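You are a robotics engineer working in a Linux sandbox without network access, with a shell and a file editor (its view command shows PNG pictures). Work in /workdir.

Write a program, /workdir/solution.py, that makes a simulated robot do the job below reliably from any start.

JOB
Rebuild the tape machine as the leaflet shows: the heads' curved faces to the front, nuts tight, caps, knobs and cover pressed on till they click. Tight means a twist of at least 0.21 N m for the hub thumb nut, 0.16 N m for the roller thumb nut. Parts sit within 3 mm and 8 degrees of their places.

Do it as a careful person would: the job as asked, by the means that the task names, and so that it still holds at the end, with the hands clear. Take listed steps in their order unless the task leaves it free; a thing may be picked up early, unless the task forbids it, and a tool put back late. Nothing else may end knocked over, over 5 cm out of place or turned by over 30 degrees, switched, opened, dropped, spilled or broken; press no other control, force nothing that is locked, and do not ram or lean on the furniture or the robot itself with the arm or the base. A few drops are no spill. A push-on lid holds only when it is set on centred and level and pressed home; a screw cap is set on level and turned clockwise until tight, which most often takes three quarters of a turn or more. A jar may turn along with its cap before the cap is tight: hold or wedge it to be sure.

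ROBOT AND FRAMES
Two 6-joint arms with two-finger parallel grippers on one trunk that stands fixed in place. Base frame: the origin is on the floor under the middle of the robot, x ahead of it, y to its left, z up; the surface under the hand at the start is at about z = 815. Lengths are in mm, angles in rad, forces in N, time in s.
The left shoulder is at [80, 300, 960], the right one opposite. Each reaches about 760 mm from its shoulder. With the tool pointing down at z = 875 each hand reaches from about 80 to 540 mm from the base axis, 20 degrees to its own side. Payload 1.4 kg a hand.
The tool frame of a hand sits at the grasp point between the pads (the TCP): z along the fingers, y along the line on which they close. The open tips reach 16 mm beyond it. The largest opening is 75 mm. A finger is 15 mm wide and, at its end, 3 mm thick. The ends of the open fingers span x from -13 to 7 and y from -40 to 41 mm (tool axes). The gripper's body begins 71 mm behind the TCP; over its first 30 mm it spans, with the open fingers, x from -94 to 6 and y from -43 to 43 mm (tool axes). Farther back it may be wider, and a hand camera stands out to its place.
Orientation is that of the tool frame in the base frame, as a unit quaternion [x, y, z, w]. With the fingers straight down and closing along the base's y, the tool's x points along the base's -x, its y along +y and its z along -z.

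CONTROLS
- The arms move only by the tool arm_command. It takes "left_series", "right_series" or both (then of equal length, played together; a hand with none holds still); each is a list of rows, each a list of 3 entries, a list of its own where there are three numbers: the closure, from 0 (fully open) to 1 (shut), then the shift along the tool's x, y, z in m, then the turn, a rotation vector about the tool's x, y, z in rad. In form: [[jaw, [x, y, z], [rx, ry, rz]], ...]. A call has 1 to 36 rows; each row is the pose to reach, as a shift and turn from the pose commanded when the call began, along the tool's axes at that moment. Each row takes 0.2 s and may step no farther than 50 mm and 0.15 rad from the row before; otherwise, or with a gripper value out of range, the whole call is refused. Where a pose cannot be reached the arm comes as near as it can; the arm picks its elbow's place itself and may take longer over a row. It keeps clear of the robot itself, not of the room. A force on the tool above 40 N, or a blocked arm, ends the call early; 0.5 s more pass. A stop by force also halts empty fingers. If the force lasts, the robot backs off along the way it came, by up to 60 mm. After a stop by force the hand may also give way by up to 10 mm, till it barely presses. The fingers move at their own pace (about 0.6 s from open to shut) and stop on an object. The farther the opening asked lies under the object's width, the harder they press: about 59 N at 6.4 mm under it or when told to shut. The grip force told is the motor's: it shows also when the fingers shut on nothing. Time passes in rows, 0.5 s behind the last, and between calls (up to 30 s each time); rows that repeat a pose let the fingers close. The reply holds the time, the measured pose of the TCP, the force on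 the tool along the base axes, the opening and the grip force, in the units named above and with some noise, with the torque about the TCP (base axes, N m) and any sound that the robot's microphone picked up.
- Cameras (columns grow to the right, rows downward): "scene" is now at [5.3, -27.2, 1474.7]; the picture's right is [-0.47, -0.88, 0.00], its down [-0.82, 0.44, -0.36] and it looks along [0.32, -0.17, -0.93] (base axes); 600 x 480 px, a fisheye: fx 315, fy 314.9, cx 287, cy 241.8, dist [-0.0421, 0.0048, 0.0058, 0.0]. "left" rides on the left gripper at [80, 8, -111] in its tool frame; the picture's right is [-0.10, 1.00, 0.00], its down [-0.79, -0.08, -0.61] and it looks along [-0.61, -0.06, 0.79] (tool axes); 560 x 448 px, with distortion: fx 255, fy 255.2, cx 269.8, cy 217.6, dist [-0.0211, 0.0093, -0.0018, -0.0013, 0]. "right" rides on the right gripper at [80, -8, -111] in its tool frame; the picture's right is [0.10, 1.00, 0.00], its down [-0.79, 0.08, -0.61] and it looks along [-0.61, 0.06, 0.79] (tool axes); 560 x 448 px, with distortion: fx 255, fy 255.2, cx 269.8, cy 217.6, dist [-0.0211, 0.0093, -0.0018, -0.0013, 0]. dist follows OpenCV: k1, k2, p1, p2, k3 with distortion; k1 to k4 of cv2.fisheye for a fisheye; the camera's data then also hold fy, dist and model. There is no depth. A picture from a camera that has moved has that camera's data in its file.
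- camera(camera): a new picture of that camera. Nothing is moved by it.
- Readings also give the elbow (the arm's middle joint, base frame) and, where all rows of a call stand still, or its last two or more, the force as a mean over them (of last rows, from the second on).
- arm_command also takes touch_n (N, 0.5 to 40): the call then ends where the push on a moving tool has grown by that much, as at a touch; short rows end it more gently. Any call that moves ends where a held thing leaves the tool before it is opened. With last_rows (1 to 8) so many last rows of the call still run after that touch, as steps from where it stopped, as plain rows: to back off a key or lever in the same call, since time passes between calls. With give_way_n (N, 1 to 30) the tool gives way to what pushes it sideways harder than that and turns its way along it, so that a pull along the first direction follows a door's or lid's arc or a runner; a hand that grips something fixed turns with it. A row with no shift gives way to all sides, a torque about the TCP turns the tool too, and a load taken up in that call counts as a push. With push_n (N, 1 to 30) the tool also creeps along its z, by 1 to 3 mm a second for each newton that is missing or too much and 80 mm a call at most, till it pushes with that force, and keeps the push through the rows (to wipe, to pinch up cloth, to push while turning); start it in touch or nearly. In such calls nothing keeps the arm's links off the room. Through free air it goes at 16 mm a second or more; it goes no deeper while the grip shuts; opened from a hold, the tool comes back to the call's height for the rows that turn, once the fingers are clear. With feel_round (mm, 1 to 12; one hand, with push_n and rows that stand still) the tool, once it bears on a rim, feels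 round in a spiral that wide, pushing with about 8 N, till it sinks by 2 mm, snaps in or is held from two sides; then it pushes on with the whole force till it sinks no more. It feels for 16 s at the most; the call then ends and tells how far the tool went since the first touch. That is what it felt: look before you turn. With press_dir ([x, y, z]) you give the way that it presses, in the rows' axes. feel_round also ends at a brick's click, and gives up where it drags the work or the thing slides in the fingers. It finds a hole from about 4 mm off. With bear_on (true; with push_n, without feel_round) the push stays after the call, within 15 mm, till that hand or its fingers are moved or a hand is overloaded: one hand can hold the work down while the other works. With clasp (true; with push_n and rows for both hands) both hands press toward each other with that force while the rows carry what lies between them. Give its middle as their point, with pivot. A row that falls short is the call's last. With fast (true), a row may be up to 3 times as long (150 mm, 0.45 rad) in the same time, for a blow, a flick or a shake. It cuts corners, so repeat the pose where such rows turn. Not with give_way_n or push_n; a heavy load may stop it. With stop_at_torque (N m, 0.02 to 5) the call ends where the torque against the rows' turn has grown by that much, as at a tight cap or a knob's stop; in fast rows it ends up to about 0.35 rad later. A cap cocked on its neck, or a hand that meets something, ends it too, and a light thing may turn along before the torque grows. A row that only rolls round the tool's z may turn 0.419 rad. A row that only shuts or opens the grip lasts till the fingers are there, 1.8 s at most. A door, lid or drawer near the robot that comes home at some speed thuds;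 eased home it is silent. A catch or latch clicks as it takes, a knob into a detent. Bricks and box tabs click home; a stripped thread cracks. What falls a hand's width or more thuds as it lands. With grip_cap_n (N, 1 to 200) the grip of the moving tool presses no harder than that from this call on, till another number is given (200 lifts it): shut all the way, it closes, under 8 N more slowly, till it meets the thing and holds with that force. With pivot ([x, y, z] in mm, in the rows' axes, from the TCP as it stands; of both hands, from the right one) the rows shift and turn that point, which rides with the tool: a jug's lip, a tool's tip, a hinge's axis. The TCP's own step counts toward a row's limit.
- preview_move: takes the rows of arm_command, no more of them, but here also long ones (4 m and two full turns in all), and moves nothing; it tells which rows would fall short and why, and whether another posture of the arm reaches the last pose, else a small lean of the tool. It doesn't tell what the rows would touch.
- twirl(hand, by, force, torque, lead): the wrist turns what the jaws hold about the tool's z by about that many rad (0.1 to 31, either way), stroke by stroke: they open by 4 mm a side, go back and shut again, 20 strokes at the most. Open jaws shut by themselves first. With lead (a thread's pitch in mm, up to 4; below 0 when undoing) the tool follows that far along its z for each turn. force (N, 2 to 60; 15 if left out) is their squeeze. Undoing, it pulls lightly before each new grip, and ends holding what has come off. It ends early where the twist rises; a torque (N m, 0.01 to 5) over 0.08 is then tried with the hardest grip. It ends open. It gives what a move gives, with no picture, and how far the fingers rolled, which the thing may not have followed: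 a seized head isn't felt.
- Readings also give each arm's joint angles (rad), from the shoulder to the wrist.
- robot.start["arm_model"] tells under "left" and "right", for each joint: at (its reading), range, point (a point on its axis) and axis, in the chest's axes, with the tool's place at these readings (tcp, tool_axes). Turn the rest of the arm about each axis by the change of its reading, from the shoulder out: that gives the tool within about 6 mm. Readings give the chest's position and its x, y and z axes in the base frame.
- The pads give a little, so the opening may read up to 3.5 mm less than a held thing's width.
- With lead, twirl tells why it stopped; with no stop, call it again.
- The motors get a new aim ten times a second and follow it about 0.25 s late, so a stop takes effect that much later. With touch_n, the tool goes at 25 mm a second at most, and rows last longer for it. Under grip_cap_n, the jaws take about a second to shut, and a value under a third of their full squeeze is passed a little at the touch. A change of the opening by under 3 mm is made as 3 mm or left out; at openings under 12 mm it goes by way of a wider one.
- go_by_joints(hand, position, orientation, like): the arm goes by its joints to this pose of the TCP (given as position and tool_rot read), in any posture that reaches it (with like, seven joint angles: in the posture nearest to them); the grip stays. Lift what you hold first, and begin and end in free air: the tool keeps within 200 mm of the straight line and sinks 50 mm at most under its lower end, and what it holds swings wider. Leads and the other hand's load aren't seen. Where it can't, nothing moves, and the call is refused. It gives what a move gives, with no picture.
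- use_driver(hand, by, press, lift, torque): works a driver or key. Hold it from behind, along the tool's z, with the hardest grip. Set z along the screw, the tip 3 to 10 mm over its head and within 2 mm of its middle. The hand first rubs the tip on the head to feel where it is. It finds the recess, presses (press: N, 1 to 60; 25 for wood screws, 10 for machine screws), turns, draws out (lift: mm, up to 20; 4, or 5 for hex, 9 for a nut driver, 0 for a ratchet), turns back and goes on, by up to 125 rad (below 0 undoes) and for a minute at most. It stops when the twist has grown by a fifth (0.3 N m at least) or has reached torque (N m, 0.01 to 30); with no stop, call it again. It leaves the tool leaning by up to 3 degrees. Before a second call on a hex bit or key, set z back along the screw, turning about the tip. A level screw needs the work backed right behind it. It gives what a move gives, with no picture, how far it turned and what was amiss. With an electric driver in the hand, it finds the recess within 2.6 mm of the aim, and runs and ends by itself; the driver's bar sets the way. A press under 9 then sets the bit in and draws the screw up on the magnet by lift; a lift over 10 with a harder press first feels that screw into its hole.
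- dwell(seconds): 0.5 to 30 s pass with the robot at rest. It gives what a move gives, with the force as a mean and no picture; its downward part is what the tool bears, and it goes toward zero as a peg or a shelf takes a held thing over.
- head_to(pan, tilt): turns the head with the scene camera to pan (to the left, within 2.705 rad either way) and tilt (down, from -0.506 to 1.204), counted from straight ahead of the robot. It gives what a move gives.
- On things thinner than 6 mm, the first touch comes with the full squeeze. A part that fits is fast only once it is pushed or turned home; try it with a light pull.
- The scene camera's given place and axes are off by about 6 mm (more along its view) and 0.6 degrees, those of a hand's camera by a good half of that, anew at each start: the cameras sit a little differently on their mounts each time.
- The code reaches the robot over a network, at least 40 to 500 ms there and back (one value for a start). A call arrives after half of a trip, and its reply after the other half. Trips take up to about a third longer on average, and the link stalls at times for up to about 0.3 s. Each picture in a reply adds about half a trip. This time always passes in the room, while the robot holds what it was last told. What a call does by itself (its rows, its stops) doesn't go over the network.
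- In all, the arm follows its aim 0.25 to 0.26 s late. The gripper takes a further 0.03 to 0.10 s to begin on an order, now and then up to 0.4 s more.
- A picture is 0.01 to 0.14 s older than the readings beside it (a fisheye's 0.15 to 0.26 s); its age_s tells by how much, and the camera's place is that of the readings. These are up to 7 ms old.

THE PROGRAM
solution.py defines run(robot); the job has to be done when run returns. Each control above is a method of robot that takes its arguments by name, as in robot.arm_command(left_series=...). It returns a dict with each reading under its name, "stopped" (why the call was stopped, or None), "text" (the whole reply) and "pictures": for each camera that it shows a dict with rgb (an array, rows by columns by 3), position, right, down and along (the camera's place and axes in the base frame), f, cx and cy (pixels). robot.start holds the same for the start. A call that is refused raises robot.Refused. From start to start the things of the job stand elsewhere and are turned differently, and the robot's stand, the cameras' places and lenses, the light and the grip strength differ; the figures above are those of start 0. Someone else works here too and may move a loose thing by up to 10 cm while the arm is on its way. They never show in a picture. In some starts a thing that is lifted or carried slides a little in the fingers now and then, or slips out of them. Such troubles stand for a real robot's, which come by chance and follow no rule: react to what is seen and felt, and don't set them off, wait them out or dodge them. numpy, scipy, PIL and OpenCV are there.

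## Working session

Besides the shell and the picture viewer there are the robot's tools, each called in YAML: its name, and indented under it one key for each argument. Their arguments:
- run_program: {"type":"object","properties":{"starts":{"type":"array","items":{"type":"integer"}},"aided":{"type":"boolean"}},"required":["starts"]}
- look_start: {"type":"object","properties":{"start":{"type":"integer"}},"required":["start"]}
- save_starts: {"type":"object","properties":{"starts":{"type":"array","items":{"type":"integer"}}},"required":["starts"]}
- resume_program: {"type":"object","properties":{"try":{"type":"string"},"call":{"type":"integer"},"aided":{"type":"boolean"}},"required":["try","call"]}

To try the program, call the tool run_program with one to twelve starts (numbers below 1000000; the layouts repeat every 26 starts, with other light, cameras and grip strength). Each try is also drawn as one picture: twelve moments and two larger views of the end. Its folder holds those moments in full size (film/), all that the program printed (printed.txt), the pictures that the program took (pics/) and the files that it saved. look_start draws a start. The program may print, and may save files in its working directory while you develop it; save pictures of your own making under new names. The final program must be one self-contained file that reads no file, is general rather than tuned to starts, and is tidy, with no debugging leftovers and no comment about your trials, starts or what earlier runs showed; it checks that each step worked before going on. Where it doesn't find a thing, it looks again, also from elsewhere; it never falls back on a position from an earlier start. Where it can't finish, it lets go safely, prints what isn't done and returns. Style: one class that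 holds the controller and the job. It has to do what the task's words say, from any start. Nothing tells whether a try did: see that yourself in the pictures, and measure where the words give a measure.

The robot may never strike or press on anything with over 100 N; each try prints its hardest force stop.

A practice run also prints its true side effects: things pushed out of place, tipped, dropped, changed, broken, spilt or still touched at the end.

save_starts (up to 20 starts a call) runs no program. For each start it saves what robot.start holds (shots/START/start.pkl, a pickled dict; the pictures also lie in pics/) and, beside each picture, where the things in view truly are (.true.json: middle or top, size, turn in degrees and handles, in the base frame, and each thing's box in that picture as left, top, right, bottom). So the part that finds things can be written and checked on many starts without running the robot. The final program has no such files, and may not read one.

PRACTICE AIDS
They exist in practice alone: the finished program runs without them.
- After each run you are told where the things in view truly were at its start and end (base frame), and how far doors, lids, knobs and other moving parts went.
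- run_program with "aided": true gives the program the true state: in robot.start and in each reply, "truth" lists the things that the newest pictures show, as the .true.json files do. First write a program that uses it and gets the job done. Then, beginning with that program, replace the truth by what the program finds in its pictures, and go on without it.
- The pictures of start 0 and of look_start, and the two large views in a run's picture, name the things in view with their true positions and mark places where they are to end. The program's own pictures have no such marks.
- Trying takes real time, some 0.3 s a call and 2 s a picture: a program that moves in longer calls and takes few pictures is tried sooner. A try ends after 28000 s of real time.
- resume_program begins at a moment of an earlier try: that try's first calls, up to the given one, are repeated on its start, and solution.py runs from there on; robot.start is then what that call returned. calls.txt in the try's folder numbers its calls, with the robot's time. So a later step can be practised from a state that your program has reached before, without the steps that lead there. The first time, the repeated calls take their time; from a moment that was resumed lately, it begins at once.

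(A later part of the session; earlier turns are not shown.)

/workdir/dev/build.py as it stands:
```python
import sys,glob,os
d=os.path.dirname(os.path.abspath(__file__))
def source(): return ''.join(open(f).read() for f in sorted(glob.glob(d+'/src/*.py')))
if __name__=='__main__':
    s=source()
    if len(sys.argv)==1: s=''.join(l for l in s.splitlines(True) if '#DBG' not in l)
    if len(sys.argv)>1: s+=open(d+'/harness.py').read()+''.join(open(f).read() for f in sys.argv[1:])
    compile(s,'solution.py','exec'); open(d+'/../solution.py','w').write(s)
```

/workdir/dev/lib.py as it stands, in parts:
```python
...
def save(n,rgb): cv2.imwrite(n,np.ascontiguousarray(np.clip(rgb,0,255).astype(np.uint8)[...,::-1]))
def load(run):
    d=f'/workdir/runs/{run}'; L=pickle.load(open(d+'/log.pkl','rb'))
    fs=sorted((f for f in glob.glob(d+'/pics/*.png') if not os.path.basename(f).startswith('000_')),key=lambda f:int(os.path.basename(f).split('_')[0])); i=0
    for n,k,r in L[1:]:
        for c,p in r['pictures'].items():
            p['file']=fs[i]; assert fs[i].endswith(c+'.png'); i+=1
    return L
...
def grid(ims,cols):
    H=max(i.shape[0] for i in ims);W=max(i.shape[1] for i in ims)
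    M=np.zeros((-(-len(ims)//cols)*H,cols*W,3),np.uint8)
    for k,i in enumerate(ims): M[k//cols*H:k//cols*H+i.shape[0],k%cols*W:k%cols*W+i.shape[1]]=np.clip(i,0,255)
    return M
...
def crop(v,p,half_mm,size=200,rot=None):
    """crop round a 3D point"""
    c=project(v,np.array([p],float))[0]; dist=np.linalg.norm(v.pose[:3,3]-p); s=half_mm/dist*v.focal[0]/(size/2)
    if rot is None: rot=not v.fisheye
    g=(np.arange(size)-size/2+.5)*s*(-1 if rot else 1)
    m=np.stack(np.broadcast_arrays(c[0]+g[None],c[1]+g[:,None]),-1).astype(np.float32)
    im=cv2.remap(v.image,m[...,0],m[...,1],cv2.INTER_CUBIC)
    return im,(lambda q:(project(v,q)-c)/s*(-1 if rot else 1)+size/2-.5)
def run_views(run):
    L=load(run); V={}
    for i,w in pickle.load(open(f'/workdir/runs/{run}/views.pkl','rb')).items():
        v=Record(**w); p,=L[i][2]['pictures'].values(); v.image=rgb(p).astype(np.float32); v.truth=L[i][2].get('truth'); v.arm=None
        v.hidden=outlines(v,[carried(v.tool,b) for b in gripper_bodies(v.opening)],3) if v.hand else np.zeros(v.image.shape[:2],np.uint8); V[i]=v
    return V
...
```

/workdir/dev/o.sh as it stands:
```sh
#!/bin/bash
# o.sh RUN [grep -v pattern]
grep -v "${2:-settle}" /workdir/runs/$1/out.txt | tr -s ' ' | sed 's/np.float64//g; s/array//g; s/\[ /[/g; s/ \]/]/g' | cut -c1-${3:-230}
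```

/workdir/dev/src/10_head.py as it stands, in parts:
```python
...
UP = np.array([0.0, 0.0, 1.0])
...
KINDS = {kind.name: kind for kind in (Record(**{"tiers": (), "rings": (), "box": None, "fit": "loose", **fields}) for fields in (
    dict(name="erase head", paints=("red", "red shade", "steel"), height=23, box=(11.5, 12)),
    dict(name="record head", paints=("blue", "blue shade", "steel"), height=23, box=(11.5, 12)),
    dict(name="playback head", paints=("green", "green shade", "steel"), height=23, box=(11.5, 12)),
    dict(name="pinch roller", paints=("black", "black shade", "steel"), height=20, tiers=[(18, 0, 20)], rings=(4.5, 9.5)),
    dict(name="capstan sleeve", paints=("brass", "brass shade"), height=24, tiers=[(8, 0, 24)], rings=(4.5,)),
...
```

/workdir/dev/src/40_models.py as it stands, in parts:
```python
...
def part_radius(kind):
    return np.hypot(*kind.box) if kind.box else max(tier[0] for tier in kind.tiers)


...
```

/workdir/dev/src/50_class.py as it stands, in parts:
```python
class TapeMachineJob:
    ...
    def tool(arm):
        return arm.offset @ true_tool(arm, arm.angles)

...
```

run_program:
  starts: [12,13,14,15]
  aided: true

```text
start 12: the program ran to its end; ended at 1136 s after 485 calls; force stops 0; side effects: none; picture: runs/019_start12/film.png
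truly, at the start (base frame, mm): reel table middle [493.0, 375.0, 747.0], turned 57.0 degrees; hub adaptor middle [649.0, 175.0, 753.0], turned -111.0 degrees; guide roller middle [629.0, -32.0, 750.0], turned -158.0 degrees; reel table middle [621.0, -342.0, 747.0], turned 124.0 degrees; hub adaptor middle [280.0, -529.0, 753.0], turned -133.0 degrees; guide roller middle [638.0, -131.0, 750.0], turned 64.0 degrees; erase head middle [355.0, 247.0, 751.0], turned -8.0 degrees; record head middle [294.0, 196.0, 751.0], turned -146.0 degrees; playback head middle [391.0, 181.0, 751.0], turned -129.0 degrees; capstan sleeve middle [497.0, 175.0, 752.0], turned -121.0 degrees; pinch roller middle [263.0, -261.0, 750.0], turned 117.0 degrees; hub thumb nut middle [566.0, 143.0, 748.0], turned -102.0 degrees; roller cap middle [355.0, 334.0, 747.0], turned -33.0 degrees; level knob middle [488.0, 256.0, 750.0], turned -88.0 degrees; hub thumb nut middle [529.0, -336.0, 748.0], turned -5.0 degrees; roller cap middle [385.0, -479.0, 747.0], turned -136.0 degrees
truly, at the end (base frame, mm):

start 13: the program ran to its end; ended at 995 s after 487 calls; force stops 1, the hardest at 40 N; side effects: tm table on the floor; picture: runs/019_start13/film.png
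truly, at the start (base frame, mm): reel table middle [724.0, 388.0, 747.0], turned 163.0 degrees; hub adaptor middle [271.0, 533.0, 753.0], turned -53.0 degrees; guide roller middle [249.0, 211.0, 750.0], turned 110.0 degrees; reel table middle [628.0, -258.0, 747.0], turned -72.0 degrees; hub adaptor middle [495.0, -254.0, 753.0], turned 9.0 degrees; guide roller middle [574.0, -186.0, 750.0], turned 71.0 degrees; erase head middle [249.0, 331.0, 751.0], turned -104.0 degrees; record head middle [356.0, 445.0, 751.0], turned -127.0 degrees; playback head middle [326.0, 362.0, 751.0], turned -143.0 degrees; capstan sleeve middle [270.0, 422.0, 752.0], turned 77.0 degrees; pinch roller middle [282.0, 50.0, 750.0], turned -105.0 degrees; hub thumb nut middle [433.0, 404.0, 748.0], turned -109.0 degrees; roller cap middle [480.0, 531.0, 747.0], turned -82.0 degrees; level knob middle [429.0, 497.0, 750.0], turned -100.0 degrees; hub thumb nut middle [480.0, -181.0, 748.0], turned -77.0 degrees; roller cap middle [364.0, -220.0, 747.0], turned -31.0 degrees
truly, at the end (base frame, mm):

start 14: the program ran to its end; ended at 646 s after 296 calls; force stops 0; side effects: none; picture: runs/019_start14/film.png
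truly, at the start (base frame, mm): reel table middle [701.0, 257.0, 747.0], turned 85.0 degrees; hub adaptor middle [401.0, 534.0, 753.0], turned -30.0 degrees; guide roller middle [382.0, 372.0, 750.0], turned 127.0 degrees; reel table middle [650.0, -159.0, 747.0], turned -112.0 degrees; hub adaptor middle [476.0, -487.0, 753.0], turned 9.0 degrees; guide roller middle [598.0, -334.0, 750.0], turned -125.0 degrees; erase head middle [457.0, 385.0, 751.0], turned -72.0 degrees; record head middle [302.0, 265.0, 751.0], turned -78.0 degrees; playback head middle [435.0, 300.0, 751.0], turned -73.0 degrees; capstan sleeve middle [391.0, 300.0, 752.0], turned 21.0 degrees; pinch roller middle [313.0, -4.0, 750.0], turned -124.0 degrees; roller cap middle [610.0, 449.0, 747.0], turned -121.0 degrees; level knob middle [423.0, 463.0, 750.0], turned -55.0 degrees; hub thumb nut middle [538.0, -240.0, 748.0], turned -110.0 degrees; roller cap middle [465.0, -229.0, 747.0], turned -37.0 degrees; level knob middle [316.0, -317.0, 750.0], turned -12.0 degrees
truly, at the end (base frame, mm): reel table middle [701.0, 257.0, 747.0], turned 85.0 degrees; hub adaptor middle [401.0, 534.0, 753.0], turned -30.0 degrees; guide roller middle [382.0, 372.0, 750.0], turned 127.0 degrees; reel table middle [650.0, -159.0, 747.0], turned -112.0 degrees; hub adaptor middle [476.0, -487.0, 753.0], turned 9.0 degrees; guide roller middle [430.0, -133.0, 845.0], turned -97.0 degrees; erase head middle [433.0, 56.0, 831.0], turned -90.0 degrees; record head middle [432.0, 22.0, 831.0], turned -89.0 degrees; playback head middle [433.0, -12.0, 831.0], turned -90.0 degrees; capstan sleeve middle [442.0, -47.0, 822.0], turned 59.0 degrees; pinch roller middle [428.0, -112.0, 825.0], turned -128.0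 degrees; hub thumb nut middle [524.0, 307.0, 748.0], turned 69.0 degrees; level knob middle [423.0, 463.0, 750.0], turned -55.0 degrees; hub thumb nut middle [538.0, -240.0, 748.0], turned -110.0 degrees; roller cap middle [434.0, -130.0, 862.0], turned 12.0 degrees; level knob middle [316.0, -317.0, 750.0], turned -12.0 degrees
ne 1274, in experiment
    a=pl.pick.arm; J.pick_up(p,pl.pick); hold=inverse(p.in_hand)
                   ~~~~~~~~~^^^^^^^^^^^
  File "solution.py", line 1106, in pick_up
    self.settle(arm, pose(pick.out) @ goal, 1.2)
    ~~~~~~~~~~~^^^^^^^^^^^^^^^^^^^^^^^^^^^^^^^^^
  File "solution.py", line 1036, in settle
    raise Trouble("the hand met something")
<run_path>.Trouble: the hand met something

start 15: the program ran to its end; ended at 341 s after 148 calls; force stops 0; side effects: none; picture: runs/019_start15/film.png
truly, at the start (base frame, mm): reel table middle [597.0, 113.0, 747.0], turned -162.0 degrees; hub adaptor middle [362.0, 515.0, 753.0], turned -156.0 degrees; guide roller middle [297.0, 415.0, 750.0], turned -66.0 degrees; reel table middle [614.0, -218.0, 747.0], turned 154.0 degrees; hub adaptor middle [473.0, -475.0, 753.0], turned -14.0 degrees; guide roller middle [516.0, -273.0, 750.0], turned 100.0 degrees; erase head middle [359.0, 345.0, 751.0], turned 26.0 degrees; record head middle [294.0, 296.0, 751.0], turned -57.0 degrees; playback head middle [261.0, 152.0, 751.0], turned -169.0 degrees; pinch roller middle [280.0, -68.0, 750.0], turned -24.0 degrees; hub thumb nut middle [524.0, 299.0, 748.0], turned -116.0 degrees; roller cap middle [505.0, 364.0, 747.0], turned -62.0 degrees; level knob middle [470.0, 284.0, 750.0], turned 88.0 degrees; hub thumb nut middle [418.0, -222.0, 748.0], turned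 -124.0 degrees; roller cap middle [349.0, -419.0, 747.0], turned -61.0 degrees; level knob middle [260.0, -362.0, 750.0], turned -64.0 degrees
truly, at the end (base frame, mm): reel table middle [597.0, 113.0, 747.0], turned -162.0 degrees; hub adaptor middle [362.0, 515.0, 753.0], turned -156.0 degrees; guide roller middle [297.0, 415.0, 750.0], turned -66.0 degrees; reel table middle [614.0, -218.0, 747.0], turned 154.0 degrees; hub adaptor middle [473.0, -475.0, 753.0], turned -14.0 degrees; guide roller middle [516.0, -273.0, 750.0], turned 100.0 degrees; erase head middle [382.0, 56.0, 831.0], turned -90.0 degrees; record head middle [383.0, 22.0, 831.0], turned -93.0 degrees; playback head middle [383.0, -12.0, 831.0], turned -90.0 degrees; capstan sleeve middle [397.0, -66.0, 827.0], turned -138.0 degrees; pinch roller middle [372.0, -57.0, 832.0], turned 144.0 degrees; hub thumb nut middle [524.0, 299.0, 748.0], turned -116.0 degrees; level knob middle [470.0, 284.0, 750.0], turned 88.0 degrees; hub thumb nut middle [418.0, -222.0, 748.0], turned -124.0 degrees; roller cap middle [349.0, -419.0, 747.0], turned -61.0 degrees; level knob middle [260.0, -362.0, 750.0], turned -64.0 degrees
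Traceback (most recent call last):
  File "solution.py", line 1233, in run
    experiment(lg)
    ~~~~~~~~~~^^^^
  File "solution.py", line 1277, in experiment
    J.travel(a,raised(S@hold,H+10))
    ~~~~~~~~^^^^^^^^^^^^^^^^^^^^^^^
  File "solution.py", line 1015, in travel
    raise Trouble("the hand met something on its way")
<run_path>.Trouble: the hand met something on its way
```

```bash
cd /workdir/dev; ./o.sh 019_start12 'settle\|measure' 200
```

```text
layout 12 (424.0, -78.0)
left (420, 424) 1
left (340, 346) 2
left (308, 311) 3
right (406, 413) 1
right (360, 361) 2
right (400, 406) 3
== erase head 45.6 20 True ('left', (0.0), (0.1), 'pitch', (0.1))
 down [-2.74 0.06 -1.95]
 grip 22.0 22.999999997 [1.26 -0.63 0.61]
 held 29 (256, 269) [0.69 -0.08 -0.07 0. -0.04 -0.02] 82 86 
 first [-0.58 0.6 7.16] 8.0 [0.3 -0.8 3.3]
 held 32 (232, 245) [0.07 -0.01 -0.09 0. 0.06 -0.] 81 86 touch
 at [-0.34 1.39 7.24] (([1.5, 2. , 9.5]), -89.0, 2)
 first [-1.02 0.46 0.24] 8.0 [2.5 -2.3 1.1]
 home [-0.73 0.8 -0.48] [0.4 -1. 4.]
 held 37 (223, 242) [0.68 -1.79 0.03 0. -0.05 0.] 80 86 
 seated [-1.71 -1.32 -0.33] (([-0.5, 0. , 1.5]), -89.0, 2)
 after (([-0.5, 0. , 0.5]), -89.0, 0)
== record head 92.6 42 True ('right', (0.7), (0.9), 'pitch', (0.3))
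 down [0.9 -1.62 -4.03]
 grip 22.2 22.999999997 [-0.82 -0.58 -3.17]
 held 51 (282, 313) [2.92 0.4 6.64 -0.01 -0.01 0.01] 80 86 
 first [-0.64 -0.54 7.92] 8.0 [0. -0.1 3.5]
 held 54 (256, 289) [1.14 0.09 0.16 -0. -0.01 0.] 105 110 touch
 at [0.25 -0.57 7.24] (([-0.5, -2. , 9.5]), -90.0, 1)
 first [-2.15 -1.31 7.8] 8.0 [-0.9 -0.3 3.]
 held 58 (251, 286) [0.24 0.02 0.21 0. -0.01 -0.] 102 110 touch
 at [-2.64 -0.09 7.67] (([-2.5, -2. , 9.5]), -90.0, 2)
 first [-1.16 -0.17 7.48] 8.0 [0.9 1. 2.9]
 held 63 (250, 284) [-0.05 -0. 0.36 -0. 0. 0.] 104 110 touch
 at [-1.07 -0.32 7.65] (([-0.5, -2. , 9.5]), -90.0, 2)
 first [-0.72 -0.18 7.68] 8.0 [1.9 0.4 3.1]
 held 68 (248, 282) [0.12 0.02 0.27 0. -0.01 0.] 103 110 touch
 at [-0.5 -0.26 7.72] (([-0.5, -3. , 9.5]), -90.0, 2)
 first [-0.91 -0.03 7.97] 8.0 [1.6 1.3 3.4]
 held 72 (251, 282) [0.05 -0.02 0.41 -0. -0. -0.] 103 110 touch
 at [-0.88 0.05 8.06] (([-1.5, -3. , 9.5]), -90.0, 2)
GAVE UP
 held 75 (254, 283) [-0.17 1.4 -0.01 0. 0.02 0.] 103 110 
 seated [-1.4 -0.34 7.76] (([-0.5, -2. , 9.5]), -90.0, 2)
 after (([0.5, 0. , 0.5]), -93.0, 0)
== playback head 183.0 80 True ('left', (2.3), (2.6), 'pitch', (0.3))
 down [-2.13 0.64 -1.52]
 grip 22.0 22.999999997 [0.66 0.26 1.25]
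 held 89 (231, 268) [1.1 -0.78 -0.65 0. -0.01 -0.01] 77 86 
 first [0.06 -0.28 7.73] 8.0 [-1.2 1.9 3.3]
 held 93 (233, 267) [0.74 0.04 0.23 0. -0.01 0.] 68 86 touch
 at [1.23 -0.52 7.93] (([2.5, 1. , 9.5]), -89.0, 0)
 first [0.52 0.66 8.13] 8.0 [0.8 -1.2 4.4]
 held 98 (234, 267) [0.01 0. 0.23 -0. -0. 0.] 67 86 touch
 at [0.12 0.29 8.13] (([1.5, 1. , 9.5]), -89.0, 1)
 first [0.5 0.83 8.04] 8.0 [2.6 -2.6 4.3]
 held 103 (232, 267) [0.11 0.03 0.17 0. -0. 0.] 69 86 touch
 at [0.41 0.4 7.88] (([1.5, 2. , 9.5]), -89.0, 0)
 first [0.11 0.79 7.52] 8.0 [-5.7 6.5 4.1]
 held 107 (235, 268) [-0.04 -0.02 0.22 -0. 0. -0.] 68 86 touch
 at [0.14 1.11 7.63] (([1.5, 2. , 9.5]), -90.0, 1)
 first [-0.2 0.31 8.22] 8.0 [2.3 -3.4 3.7]
 held 111 (233, 267) [-0.04 0.01 0.23 -0. -0. 0.] 70 86 touch
 at [-0.44 -0.05 8.32] (([0.5, 1. , 9.5]), -90.0, 1)
GAVE UP
 held 114 (219, 252) [0.16 -1.33 0.62 0. 0.01 -0.] 62 86 
 seated [-1.31 -0.07 0.51] (([0.5, 0. , 1.5]), -90.0, 1)
 after (([0.5, 0. , 0.5]), -90.0, 0)
== pinch roller 277.2 119 True ('left', (2.2), (3.8), 'pitch', (0.9))
 down [2.19 -3.27 -0.17]
 grip 34.5 36.0 [-0.1 0.04 -1.31]
 held 127 (147, 223) [-2.21 -0.28 1.38 -0. 0.02 0.] 104 136 
 first [-2.33 3.76 31.31] 35.0 [0.2 0. 3.9]
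 held 132 (106, 174) [-1.43 0.01 -2.93 0. 0. -0.] 104 136 touch
 at [-2.42 5.13 32.19] (([-7., 12., 32.]), 128.0, 0)
 first [-2.1 2.94 32.15] 35.0 [-0.7 -0.6 3.8]
 held 137 None [0.07 0.07 -2.9 0. -0. 0.] 102 136 touch
 at [-2.02 2.98 32.2] (([-7., 10., 32.]), 128.0, 0)
 first [-1.7 2.82 31.89] 35.0 [-0.6 0.2 5.2]
 held 142 None [-0.59 -0.24 -2.9 -0. 0. 0.] 100 136 touch
 at [-2.3 3.18 31.93] (([-6., 10., 32.]), 128.0, 0)
 first [-2.11 2.09 32.15] 35.0 [-1.6 2.9 3.5]
 held 148 None [0.53 0.4 -3.14 0. -0. 0.] 97 136 touch
 at [-1.47 1.95 32.15] (([-6., 9., 32.]), 128.0, 0)
 first [-1.6 2.54 32.33] 35.0 [2.5 -4.9 2.7]
 held 153 None [-0.56 -0.16 -3.25 -0. 0. 0.] 99 136 touch
 at [-2.13 2.9 32.38] (([-7., 9., 32.]), 128.0, 0)
GAVE UP
 held 156 None [0.1 -0.73 -0.08 0. 0. -0.] 100 136 
 seated [-0.49 -0.49 32.37] (([-5., 5., 32.]), 128.0, 1)
 after None
== capstan sleeve 377.7 161 True ('left', (0.3), (0.9), 'pitch', (0.6))
 down [-2.34 1.78 -0.63]
 grip 14.2 16.0 [0.75 -0.42 1.56]
 held 169 (159, 201) [1.06 0.02 0.35 0. 0.01 -0.] 71 82 
 first [-2.62 1.91 24.85] 27.0 [3. -2.9 2.7]
 held 173 (165, 200) [-1.32 0.18 -1.01 -0. -0.01 0.] 69 82 touch
 at [-3.31 2.53 25.98] None
 first [-0.83 1.19 26.01] 27.0 [1.7 -1.7 4.1]
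 held 178 (167, 202) [-0.16 0.03 -0.93 -0. -0. -0.] 68 82 touch
 at [0.27 1.99 26.18] None
 first [-0.2 1.12 25.96] 27.0 [2.5 -3.2 5.]
 held 184 (163, 201) [-0.6 0.07 -0.74 0. 0. -0.] 68 82 touch
 at [-0.88 1.34 26.23] None
 first [0.45 -0.06 12.39] 27.0 [3.3 -4.1 0.3]
 home [0.04 -0.42 0.28] [4.1 -3.1 5.2]
 held 190 (123, 171) [0.45 -0.54 -0.03 0. 0. -0.] 49 82 
 seated [-0.48 -0.5 -0.38] None
 after None
== roller thumb nut 460.2 195 True ('right', (0.2), (0.4), 'pitch', (0.0))
 down [-0.15 0.74 -7.32]
 grip 25.0 26.0 [0.34 3.06 -6.44]
 held 206 (244, 252) [1.78 -2.16 -1.88 -0.01 0.02 0.] 64 90 
 first [0.18 -0.16 10.51] 15.0 [1. 0.6 -0.6]
 held 209 (213, 218) [-1.98 -0.55 -0.29 -0. -0.01 -0.] 57 90 touch
 at [-1.69 -1.3 14.] None
 first [0.86 0.63 9.51] 15.0 [4.3 2.1 0.3]
 home [0.97 1.17 4.35] [0.5 1.7 6.7]
 held 214 (202, 209) [0.96 1.27 -2.11 -0.01 0. -0.] 65 90 
 seated [0.43 1.45 2.96] None
 strokes -0.8 0.8
 turn 0.79 [2.14 1.06 3.29] lag 0.008 [0.01, 0.05, 0.06] [2.7 0.5 2.7] None 
 more 0.815 lag 0.026 [-0.11, 0.01, 0.15] 
 more 0.817 lag 0.054 [-0.04, -0.04, 0.37] 
 more 0.834 lag 0.067 [-0.09, -0.04, 0.5] 
 after None
== head cover 534.4 228 True ('right', (0.1), (0.3), 'pitch', (0.1))
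 down [-0.11 0.63 -2.04]
 grip 40.2 40.999999979 [-0.08 0.38 1.14]
 held 237 (238, 242) [0.65 -0.2 -1.45 -0. 0. -0.] 83 100 
 first [-1.85 2.36 20.75] 28.0 [0.9 2. 0.]
 home [-0.98 1.67 3.23] [4.3 5.9 5.5]
 held 242 (196, 221) [0.72 2.19 -0.39 0. -0.04 0.01] 56 100 
 seated [-2.27 1.36 3.73] None
 after None
 push 8 [0.28 1.45 0.15] [0. 0.5 8.6] None 
 push 14 [0.78 0.87 -0.62] [1.8 2.2 16.] None 
 push 20 [1.09 0.45 -2.72] [-4.1 -1.5 16.9] None heard: snap
 pressed None
== guide roller 601.8 258 True ('right', (0.8), (2.1), 'pitch', (0.7))
 down [-4.07 -1.72 -7.81]
 grip 27.0 28.0 [0.05 -0.37 1.5]
 held 269 (216, 304) [0.92 0.24 0.71 0.01 0.01 -0.] 93 163 
 first [-4.1 -1.26 29.12] 31.5 [-1.5 -0.5 2.9]
 held 272 None [-3.62 0.29 -0.48 -0.03 0.09 0.] 86 170 touch
 at [-8.57 -1.91 30.94] None
 first [-3.12 -0.41 26.02] 31.5 [2.4 0.5 -0.7]
 home [-2.97 -1.5 11.47] [-20.1 -2.4 29.2]
 held 278 None [0.3 -0.72 -0.43 0.01 0.03 -0.] 92 170 
 seated [0.09 -0.65 10.53] None
 after None
== roller cap 660.3 283 True ('right', (0.2), (0.4), 'pitch', (0.0))
 down [-1.07 0.94 -2.52]
 grip 18.5 20.0 [0.68 -0.36 1.1]
 held 292 (242, 266) [2.45 0.06 -0.93 0.01 -0.06 0.] 40 63 
 first [1.26 -0.35 6.05] 11.5 [0. 1.1 -0.1]
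 home [1.5 -0.08 0.79] [0.1 -0.1 2.8]
 held 296 (169, 182) [0.17 0.19 -1.14 -0. 0.06 0.] 41 63 
 seated [-0.26 0.14 -0.16] None
 after None
 push 8 [1.51 0.18 0.77] [-0.8 -1.1 8.3] None 
 push 14 [1.71 -0.11 0.37] [-0.2 0.1 13.] None 
 push 20 [1.31 -0.13 -0.54] [1.1 1.4 18.3] None 
 push 25 [1.51 0.35 -2.04] [-0.4 0.5 23.3] None heard: snap
 pressed None
== reel table 714.4 312 True ('right', (0.4), (1.4), 'pitch', (0.4))
 down [-0.53 0.98 -3.6]
 grip 54.8 56.0 [-0.23 0.19 1.01]
 held 321 (289, 306) [2.07 -0.02 -3.36 0.01 0.07 -0.] 117 189 
 first [-5.23 -1.27 47.29] 51.0 [0.7 0.2 0.7]
 held 326 (281, 303) [3. -0.45 -0.26 0. -0.09 0.] 121 189 touch
 at [-1.7 -0.12 50.39] None
 first [-2.22 0.14 50.3] 51.0 [0.8 0.5 3.5]
 held 332 (287, 302) [0.18 0.02 -0.47 -0. -0. -0.] 106 189 touch
 at [-1.83 0.25 50.09] None
 first [-2.3 0.33 49.89] 51.0 [0.1 0.5 2.4]
 held 338 (285, 302) [-0.02 0.42 -0.24 -0. -0.01 -0.] 120 189 touch
 at [-2.4 0.37 49.89] None
 first [-1.68 -0.3 50.25] 51.0 [2.3 0.9 3.5]
 held 345 (286, 302) [0.1 -0.02 -0.39 0. -0.01 -0.] 122 189 touch
 at [-1.36 -0.63 50.27] None
 first [-1.51 -0.22 50.2] 51.0 [1.7 1. 3.]
 held 351 (286, 302) [-0.15 -0.12 -0.27 -0. 0. -0.] 125 189 touch
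 at [-1.86 0.07 50.45] None
GAVE UP
 held 354 (288, 304) [1.79 1.06 -1.35 -0.02 -0. -0.] 132 189 
 seated [1.52 1.35 48.77] None
 after None
== hub adaptor 829.5 359 True ('right', (0.0), (0.0), 'pitch', (0.1))
 down [-1.36 1.22 -2.14]
 grip 0.0 48.0 [1.24 -0.99 2.03]
 held 370 (305, 313) [0.85 1.74 5.51 0. -0.01 0.] 22 238 
 first [-1.16 -0.85 31.71] 37.0 [2.5 0.4 2.]
 home [-0.86 -0.1 28.79] [-0.7 0.3 15.8]
 held 375 (298, 307) [0.65 -0.56 -10.77 0.01 0.08 -0.] 26 243 
 seated [0.04 -0.47 20.87] None
 after None
== hub thumb nut 879.8 380 True ('right', (0.2), (0.5), 'pitch', (0.0))
 down [-0.47 2.27 -4.56]
 grip 30.5 32.0 [-0.21 -0.46 0.92]
 held 389 (261, 266) [2.11 0.71 -0.65 0. 0.09 -0.] 70 98 
 first [-1.11 0.62 8.75] 11.0 [1.9 1.6 3.7]
 held 392 (252, 261) [-0.7 0.08 -0.14 -0. 0.02 0.] 63 98 touch
 at [-2.08 0.38 10.22] None
 first [0.97 -0.99 6.2] 11.0 [3.3 0.7 1.2]
 home [1.09 -0.01 5.27] [7.8 1.5 5.9]
 held 399 (250, 257) [1.19 0.35 -0.61 -0. 0.08 0.] 76 99 
 seated [0.56 0.26 5.32] None
 strokes -0.8 0.8
 turn 0.78 [1.8 -0.71 5.51] lag 0.021 [-0.02, 0.06, 0.06] [-1.2 -1.4 0.] None 
 turn 2.38 [1.2 -0.4 0.88] lag 0.018 [0.03, 0.25, 0.0] [-4. -0.9 0.7] None 
 turn 3.97 [1.39 0.44 0.58] lag 0.019 [0.1, -0.09, 0.06] [1.5 0.2 -1.] None 
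 None
 turn 5.56 [2.15 -1.42 0.31] lag 0.021 [0.22, -0.2, 0.1] [2.7 0. -0.1] None 
 turn 7.16 [2.18 -1.31 1.44] lag 0.022 [0.3, -0.44, 0.03] [-0.5 -0.8 -0.5] None 
 turn 8.75 [1.82 -0.96 -0.47] lag 0.021 [0.21, -0.15, 0.03] [-1.2 -1.1 -0.1] None 
 None
 turn 10.34 [1.91 -0.81 0.32] lag 0.024 [0.26, -0.25, 0.02] [-0.7 -0.6 -0.1] None 
 turn 11.93 [2.04 -0.83 0.31] lag 0.024 [0.02, -0.19, 0.06] [3.1 0.8 -0.1] None 
 turn 13.53 [1.7 -2.1 -0.97] lag 0.013 [0.0, -0.05, -0.05] [-7.6 -0.9 0.] None 
 None
 more 13.546 lag 0.02 [0.04, -0.02, 0.04] 
 more 13.571 lag 0.024 [-0.01, -0.04, 0.06] 
 more 13.61 lag 0.016 [0.19, 0.24, 0.03] 
 more 13.671 lag 0.015 [0.32, 0.43, 0.01] 
 more 13.723 lag 0.023 [0.2, 0.43, 0.0] 
 more 13.788 lag 0.019 [0.08, -0.06, 0.09] 
 more 13.874 lag 0.023 [0.03, -0.17, 0.07] 
 more 13.968 lag 0.02 [-0.03, 0.08, 0.06] 
 after None
== level knob 1059.1 452 True ('left', (0.2), (1.0), 'pitch', (0.0))
 down [-0.29 -0.26 -4.53]
 grip 22.5 24.0 [-0.09 -0.46 -3.24]
 held 462 (156, 161) [-0.98 0.3 1.86 0. -0.04 0.] 68 74 
 first [0.77 -1.36 5.67] 15.0 [0.4 -0.5 0.1]
 home [1.49 -1.72 -0.11] [4.8 -5.2 2.6]
 held 467 (108, 112) [1.33 0.23 1.05 0.01 0. -0.] 69 74 
 seated [1.05 -0.85 0.91] None
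 after None
 push 8 [0.49 -0.98 2.58] [1.1 -3.2 11.3] None 
 push 14 [0.79 -0.46 1.58] [-4.6 3.4 13.4] None 
 push 20 [0.09 -1.05 0.97] [1.8 -1.8 21.] None 
 push 25 [0.2 -1.43 -0.63] [-1.2 0.9 24.7] None heard: snap
 pressed None
```

```bash
cd /workdir/dev; cat > t30.py <<'E'
from lib import *
import sys
V=run_views(sys.argv[1]); ims=[]
for i in map(int,sys.argv[2:]):
    v=V[i]; im=np.ascontiguousarray(v.image[::-1,::-1]).astype(np.uint8); cv2.putText(im,f'{i} {v.located}',(5,20),0,.6,(255,0,255),2); ims.append(im)
save('m.png',grid(ims,3))
E
OMP_NUM_THREADS=1 python3 t30.py 019_start12 54 127 137 169 272 332
```

```text
(no output)
```

View /workdir/dev/m.png

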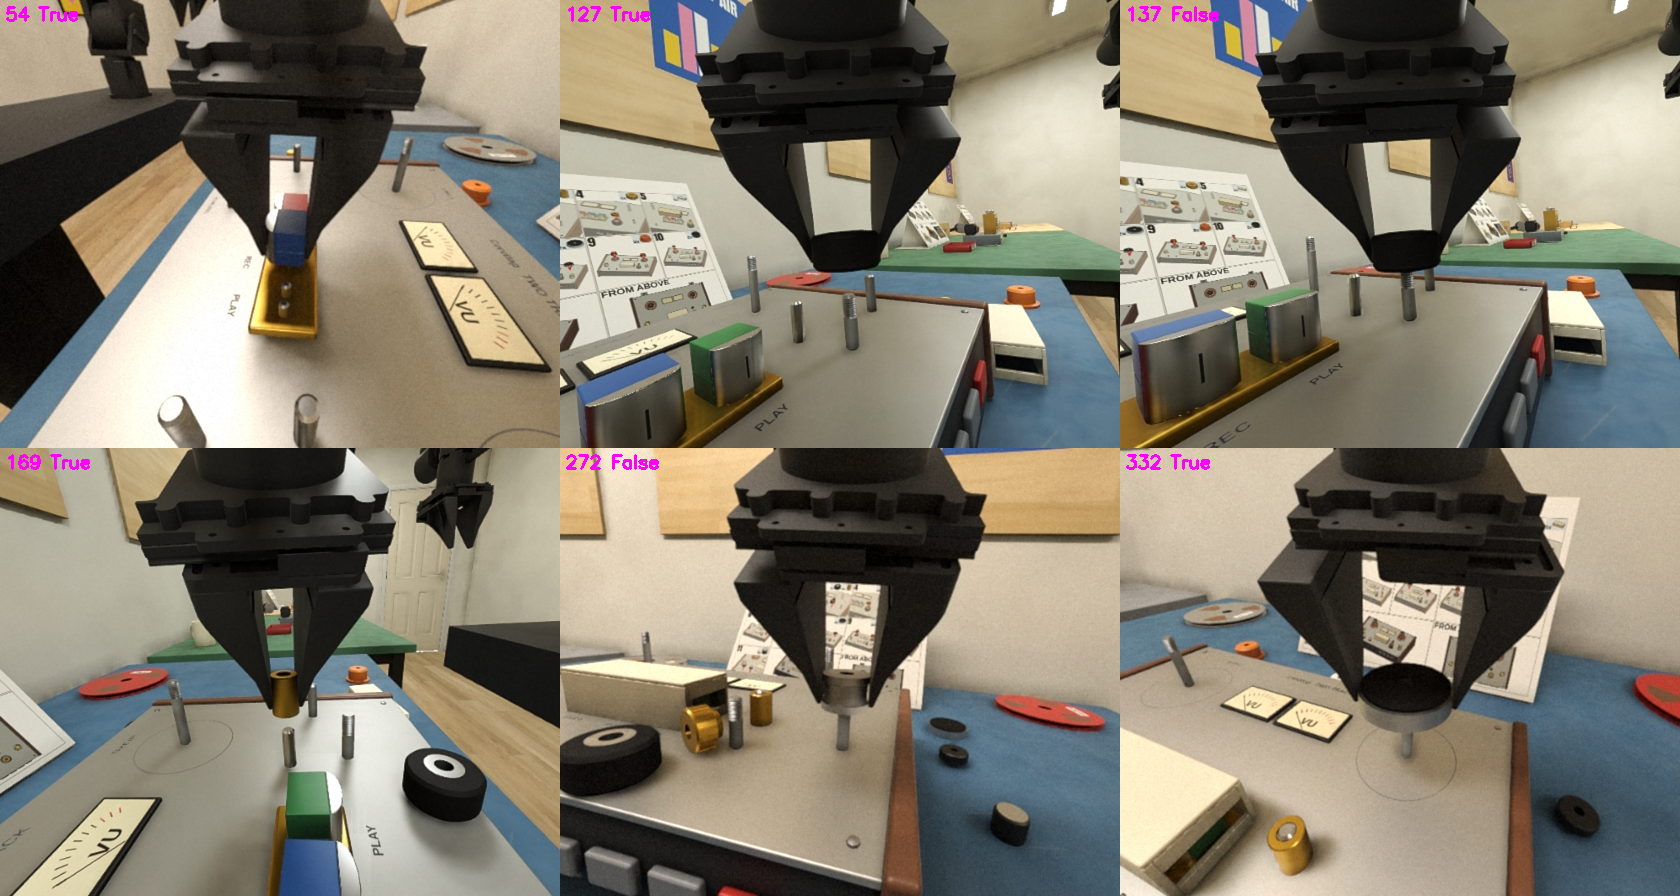

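```bash
cd /workdir/dev; for s in 13 14 15; do ./o.sh 019_start$s 'settle\|  measure\|held\|first\|down\|more\|^left\|^right\|  at \|File\|~~\|push [0-9]* .*None $\|None$' 150 | awk '/turn/{n++; if(n%3!=1) next} {print}'; done | cut -c1-130
```

```text
layout 13 (424.0, 122.0)
== erase head 38.4 20 True ('left', (0.2), (0.7), 'pitch', (0.3))
 grip 22.2 22.999999997 [-0.3 0.13 0.05]
GAVE UP
 seated [1.68 0.89 7.54] (([2.5, 1. , 9.5]), -90.0, 1)
 after (([53.5, 0. , -4.5]), -62.0, 180)
== record head 143.4 68 True ('left', (0.0), (3.2), 'pitch', (0.1))
 grip 22.1 22.999999997 [0.68 0.36 0.39]
 home [-1.8 1.49 -0.3] [0.3 0.2 4.]
 seated [-1.29 1.47 -0.19] (([-0.5, 0. , 1.5]), -91.0, 3)
 after (([-0.5, 0. , 0.5]), -91.0, 0)
== playback head 182.8 90 True ('left', (3.3), (4.4), 'pitch', (0.5))
 grip 21.9 22.999999997 [0.4 0.75 1.21]
 home [-0.95 1.32 -0.04] [-3.1 1.5 4.5]
 seated [-1.15 0.6 -0.14] (([0.5, 0. , 1.5]), -90.0, 2)
 after (([0.5, 0. , 0.5]), -90.0, 0)
== pinch roller 283.6 135 True ('right', (5.4), (6.4), 'pitch', (0.0))
 grip 33.8 36.0 [0.29 -1.09 1.24]
 home [0.33 0.55 25.53] [-0.1 1.3 12.1]
 seated [0.31 -0.8 26.94] (([2., -5., 32.]), 173.0, 1)
 after (([14., -39., 0.]), -121.0, 180)
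== capstan sleeve 339.7 157 True ('left', (0.0), (0.0), 'pitch', (0.1))
 grip 14.9 16.0 [0.38 1.51 1.15]
 home [-0.17 -0.09 7.93] [1.6 -1.6 5.4]
 seated [-0.84 -0.06 6.27] (([1., 0., 8.]), 23.0, 3)
 after (([1., 0., 0.]), 23.0, 0)
== roller thumb nut 388.8 181 True ('right', (0.2), (0.4), 'pitch', (0.1))
 grip 24.6 26.0 [2.64 2.36 -3.85]
 home [-3.08 -1.5 5.48] [3.3 2.2 6.1]
 strokes -0.8 0.8
 turn 0.8 [1.99 1.97 2.1] lag 0.004 [0.03, -0.01, 0.03] [-3.5 -3.3 -1.8] None 
== head cover 450.9 212 True ('left', (0.1), (0.4), 'pitch', (0.3))
 grip 40.3 40.999999979 [0.75 -0.12 1.01]
 home [-3.39 2.39 4.68] [-0.8 0.8 8.5]
== guide roller 516.8 247 True ('right', (0.3), (1.2), 'pitch', (0.3))
 grip 26.9 28.0 [0.68 0.72 2.04]
GAVE UP
 seated [0.93 -0.21 29.52] (([2., -1., 29.]), 105.0, 2)
 after (([1., 0., 19.]), 105.0, 6)
== roller cap 596.5 287 True ('right', (0.2), (0.4), 'pitch', (0.0))
 grip 18.9 20.0 [0.05 1.33 1.3]
GAVE UP
 seated [-0.84 -0.34 11.07] (([-2., -3., 21.]), 0.0, 3)
 after (([-2., -6., 19.]), 4.0, 6)
 push 25 [-7.94 -13.88 18.43] [-3.4 -3. 6.1] stopped in row 4 (right hand): the force on the tool passed its limit at 40 N (the re
 pressed (([-4., -12., 18.]), -4.0, 9)
== reel table 702.3 342 True ('right', (0.4), (1.3), 'pitch', (0.4))
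 grip 53.6 56.0 [0.09 0.19 1.02]
GAVE UP
== hub adaptor 790.3 386 True ('right', (0.1), (0.2), 'pitch', (0.3))
 grip 36.8 48.0 [-0.32 -0.24 -0.46]
 home [1.18 2.16 14.95] [-6.4 -4.3 6.]
== hub thumb nut 850.4 414 True ('right', (0.3), (0.6), 'pitch', (0.3))
 grip 30.6 32.0 [-1.47 0.3 0.71]
 home [0.79 -0.17 3.96] [-11. -7.5 2.3]
 strokes -0.8 0.8
== level knob 908.7 446 True ('left', (0.2), (1.0), 'pitch', (0.0))
 grip 22.7 24.0 [-0.5 -1.96 -1.36]
 home [1.59 -0.5 2.54] [-0.3 0.2 5.3]
 push 8 [0.9 -0.67 3.48] [1.5 -0.7 9.5] None stops so far: 1, the hardest at 40 N
 push 14 [0.8 -0.36 3.29] [0.2 -0.2 16.1] None stops so far: 1, the hardest at 40 N
 push 20 [0.79 -0.47 2.11] [-0.6 0. 21.5] None heard: snap | stops so far: 1, the hardest at 40 N
layout 14 (474.0, 22.0)
== erase head 41.7 20 True ('left', (0.0), (0.1), 'pitch', (0.0))
 grip 23.4 23.999999996 [2.01 0.8 1.33]
 home [-0.58 -0.64 -0.6] [-1. 1.5 3.1]
 seated [-0.04 -0.37 -0.33] (([0.5, 0. , 1.5]), -89.0, 1)
 after (([0.5, 0. , 0.5]), -89.0, 0)
== record head 71.4 37 True ('left', (0.2), (0.4), 'pitch', (0.2))
 grip 22.1 22.999999997 [-1.6 -1.21 -1.1]
 home [-1.52 -0.16 0.19] [-3.8 2.3 2.6]
 seated [-1.85 0.22 0.49] (([-0.5, 0. , 1.5]), -89.0, 1)
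 after (([-0.5, 0. , 0.5]), -89.0, 0)
== playback head 111.8 57 True ('left', (0.3), (0.4), 'pitch', (0.2))
 grip 22.1 22.999999997 [1.01 -0.34 0.75]
 home [-1.47 -0.77 -0.56] [-1.5 0.5 3.5]
 seated [-1.58 0.24 0.37] (([-0.5, 0. , 1.5]), -89.0, 0)
 after (([-0.5, 0. , 0.5]), -89.0, 0)
== pinch roller 151.8 77 True ('right', (0.6), (1.6), 'pitch', (0.1))
 grip 34.6 36.0 [-0.51 0.54 -1.41]
 home [-0.26 0.24 24.05] [-0.7 1.5 12.]
 seated [-0.68 -0.78 25.9] (([1., -4., 32.]), 171.0, 1)
 after (([5., -20., 8.]), -168.0, 90)
== capstan sleeve 195.0 95 True ('left', (0.1), (0.2), 'pitch', (0.3))
 grip 13.9 16.0 [1.61 0.29 0.75]
 home [-3.32 1.08 20.26] [3.8 -4.2 10.]
 seated [-0.05 1.56 21.22] (([-5., 4., 26.]), 0.0, 2)
 after (([-10., 26., -5.]), 51.0, 90)
== roller thumb nut 239.2 115 True ('right', (2.4), (2.6), 'pitch', (0.0))
 grip 24.8 26.0 [1.05 0.36 0.79]
 home [-0.71 -1.37 7.89] [3. 3.5 6.6]
 strokes -0.8 0.8
 turn 0.8 [1.22 1.54 6.73] lag 0.004 [-0.06, 0.04, 0.0] [-1.7 -0.9 1.7] None 
== head cover 322.6 150 True ('right', (0.3), (0.5), 'pitch', (0.2))
 grip 40.3 40.999999979 [0.37 -0.05 0.51]
 home [-4.5 -3.87 11.11] [-8.6 -6.3 5.1]
 seated [-2.11 -2.51 7.88] (([-3., -3., 9.]), -89.0, 2)
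 after (([-3., -2., 8.]), -89.0, 3)
 push 34 [7.04 0.65 6.08] [-1.1 -0.5 1.7] stopped in row 4 (right hand): the arm was blocked (hand on something outside); the comm
== guide roller 408.7 193 True ('right', (0.3), (1.2), 'pitch', (0.3))
 grip 27.1 28.0 [0.85 1.51 2.11]
 home [-1.04 -0.06 18.46] [0.8 -0.1 14.7]
 seated [0. 0.31 19.3] (([1., 0., 20.]), -98.0, 1)
 after (([1., -1., 20.]), -98.0, 7)
== roller cap 477.2 223 True ('right', (0.3), (0.5), 'pitch', (0.0))
 grip 18.8 20.0 [0.22 -0.69 0.43]
GAVE UP
 seated [-1.45 4.13 14.59] (([-3., 3., 20.]), 13.0, 2)
 after (([-3., -1., 20.]), 13.0, 7)
 push 8 [-2.1 1.08 11.45] [-5.7 -1.4 17.9] None stops so far: 1
 push 14 [-1.8 1.08 10.84] [-0.7 2. 24.2] None stops so far: 1
 push 20 [-2.6 1.07 9.15] [-3.3 0.9 29.2] None stops so far: 1
 push 25 [-4.09 0.38 4.7] [-1.5 0.6 32.3] None stops so far: 1
 push 30 [-4.09 0.77 3.91] [-4.3 -0.1 34.6] None stops so far: 1
 push 34 [-6.57 1.8 13.63] [6.5 3.3 8.] None stops so far: 1
 push 38 [-7.68 3.18 12.8] [3.3 1.5 12.] None stops so far: 1
 pressed (([1., 1., 96.]), 12.0, 4)
== reel table 625.4 291 False ('right', (9.2), (18.0), 'pitch', (0.51))
Traceback (most recent call last):
<run_path>.Trouble: the hand met something

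layout 15 (424.0, 22.0)
== erase head 43.4 20 True ('left', (0.0), (0.1), 'pitch', (0.0))
 grip 22.3 22.999999997 [-0.32 0.08 0.93]
 home [-1.29 -1.58 -0.82] [1.1 -0.3 3.4]
 seated [-1.72 -0.96 -0.21] (([-0.5, 0. , 1.5]), -90.0, 1)
 after (([-0.5, 0. , 0.5]), -90.0, 0)
== record head 85.9 40 True ('left', (0.2), (0.3), 'pitch', (0.2))
 grip 22.1 22.999999997 [-0.05 -0.28 -0.03]
GAVE UP
 seated [-0.5 0.45 7.51] (([0.5, 2. , 9.5]), -90.0, 1)
 after (([0.5, 0. , 0.5]), -93.0, 0)
== playback head 183.3 83 True ('left', (5.6), (7.2), 'pitch', (0.4))
 grip 22.8 23.999999996 [-0.49 0.53 0.02]
 home [-0.39 0.06 2.23] [-4.1 4.5 3.7]
 seated [-0.74 0.39 0.92] (([0.5, 0. , 1.5]), -90.0, 5)
 after (([0.5, 0. , 0.5]), -90.0, 0)
== pinch roller 222.7 101 True ('left', (4.4), (5.6), 'pitch', (0.1))
 grip 34.7 36.0 [-0.24 -0.04 1.]
 home [-2.24 1.15 25.32] [-1.5 -0.7 11.9]
 seated [-2.3 1.86 26.33] (([1., 3., 32.]), 16.0, 1)
 after (([17., 13., 8.]), 141.0, 90)
== capstan sleeve 267.7 119 True ('left', (0.5), (0.6), 'pitch', (0.2))
 grip 14.3 16.0 [-0.51 0.16 1.38]
 home [0.98 -1.31 5.08] [2.6 -2.8 6.]
 seated [0.1 0.03 7.01] (([1., 0., 9.]), -139.0, 3)
 after (([1., 0., 0.]), -138.0, 0)
== roller thumb nut 318.8 140 True ('right', (0.2), (0.4), 'pitch', (0.0))
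 grip 24.7 26.0 [2.62 0.76 -2.81]
Traceback (most recent call last):
<run_path>.Trouble: the hand met something on its way
```

```bash
cd /workdir/dev; cat > t31.py <<'E'
from lib import *
import sys
names=sys.argv[1].split(','); ims=[]
VV=[run_views(r) for r in sys.argv[2:]]
for n in names:
    row=[]
    for V in VV:
        ks=sorted(V)
        for a,b in zip(ks,ks[1:]):
            v,w=V[a],V[b]
            if w.load and w.load[0]==n and not v.load:
                F=w.tool@w.load[1]; im,_=crop(w,F[:3,3]+KINDS[n].height/2*UP,part_radius(KINDS[n])*1.15+5,230); 
                F=min((p[1] for p in v.parts if p[0]==n),key=lambda F:np.linalg.norm((F-v.tool)[:3,3]))
                im2,_=crop(v,F[:3,3]+KINDS[n].height/2*UP,part_radius(KINDS[n])*1.15+5,230); row+=[im2,im]
    ims+=(row+[np.zeros((230,230,3))]*6)[:6]
save('m.png',grid([255*(np.clip(i,0,255)/255)**.7 for i in ims],6))
E
OMP_NUM_THREADS=1 python3 t31.py "roller thumb nut,hub thumb nut,level knob,roller cap" 019_start12 019_start13 019_start14
```

```text
(no output)
```

View /workdir/dev/m.png

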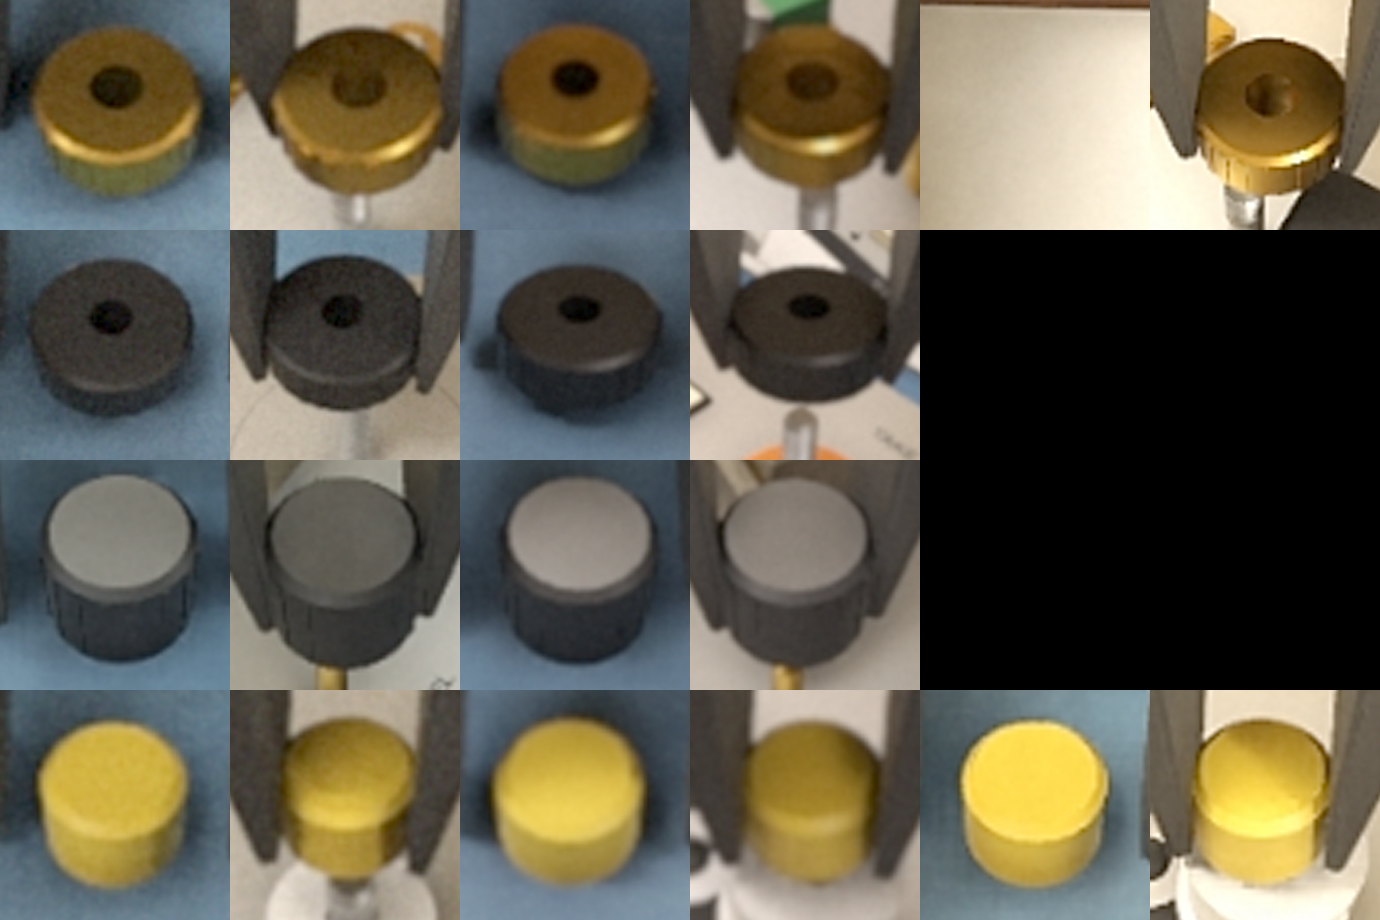

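```bash
cd /workdir/dev; OMP_NUM_THREADS=1 python3 t31.py "capstan sleeve,pinch roller,guide roller,hub adaptor,reel table" 019_start12 019_start13 019_start14; cp m.png m1.png
cat > t32.py <<'E'
from lib import *
V=run_views('019_start12'); ims=[]
for i in (264,266,269,272,278,282):
    if i in V:
        v=V[i]; im,_=crop(v,np.array([-70,-78,13.]),32,230); ims.append(im)
for i,p in ((127,(-66,-94,22)),(127,(-28,-88,15)),(127,(-41,-34,15)),(54,(-40,-34,8)),(137,(55,-115,35)),(272,(-45,-155,25))):
    ims.append(crop(V[i],np.array(p,float),24,230)[0])
save('m.png',grid([255*(np.clip(i,0,255)/255)**.7 for i in ims],6))
a=cv2.imread('m1.png'); b=cv2.imread('m.png'); cv2.imwrite('m.png',np.vstack([a,b]))
E
OMP_NUM_THREADS=1 python3 t32.py
```

```text
(no output)
```

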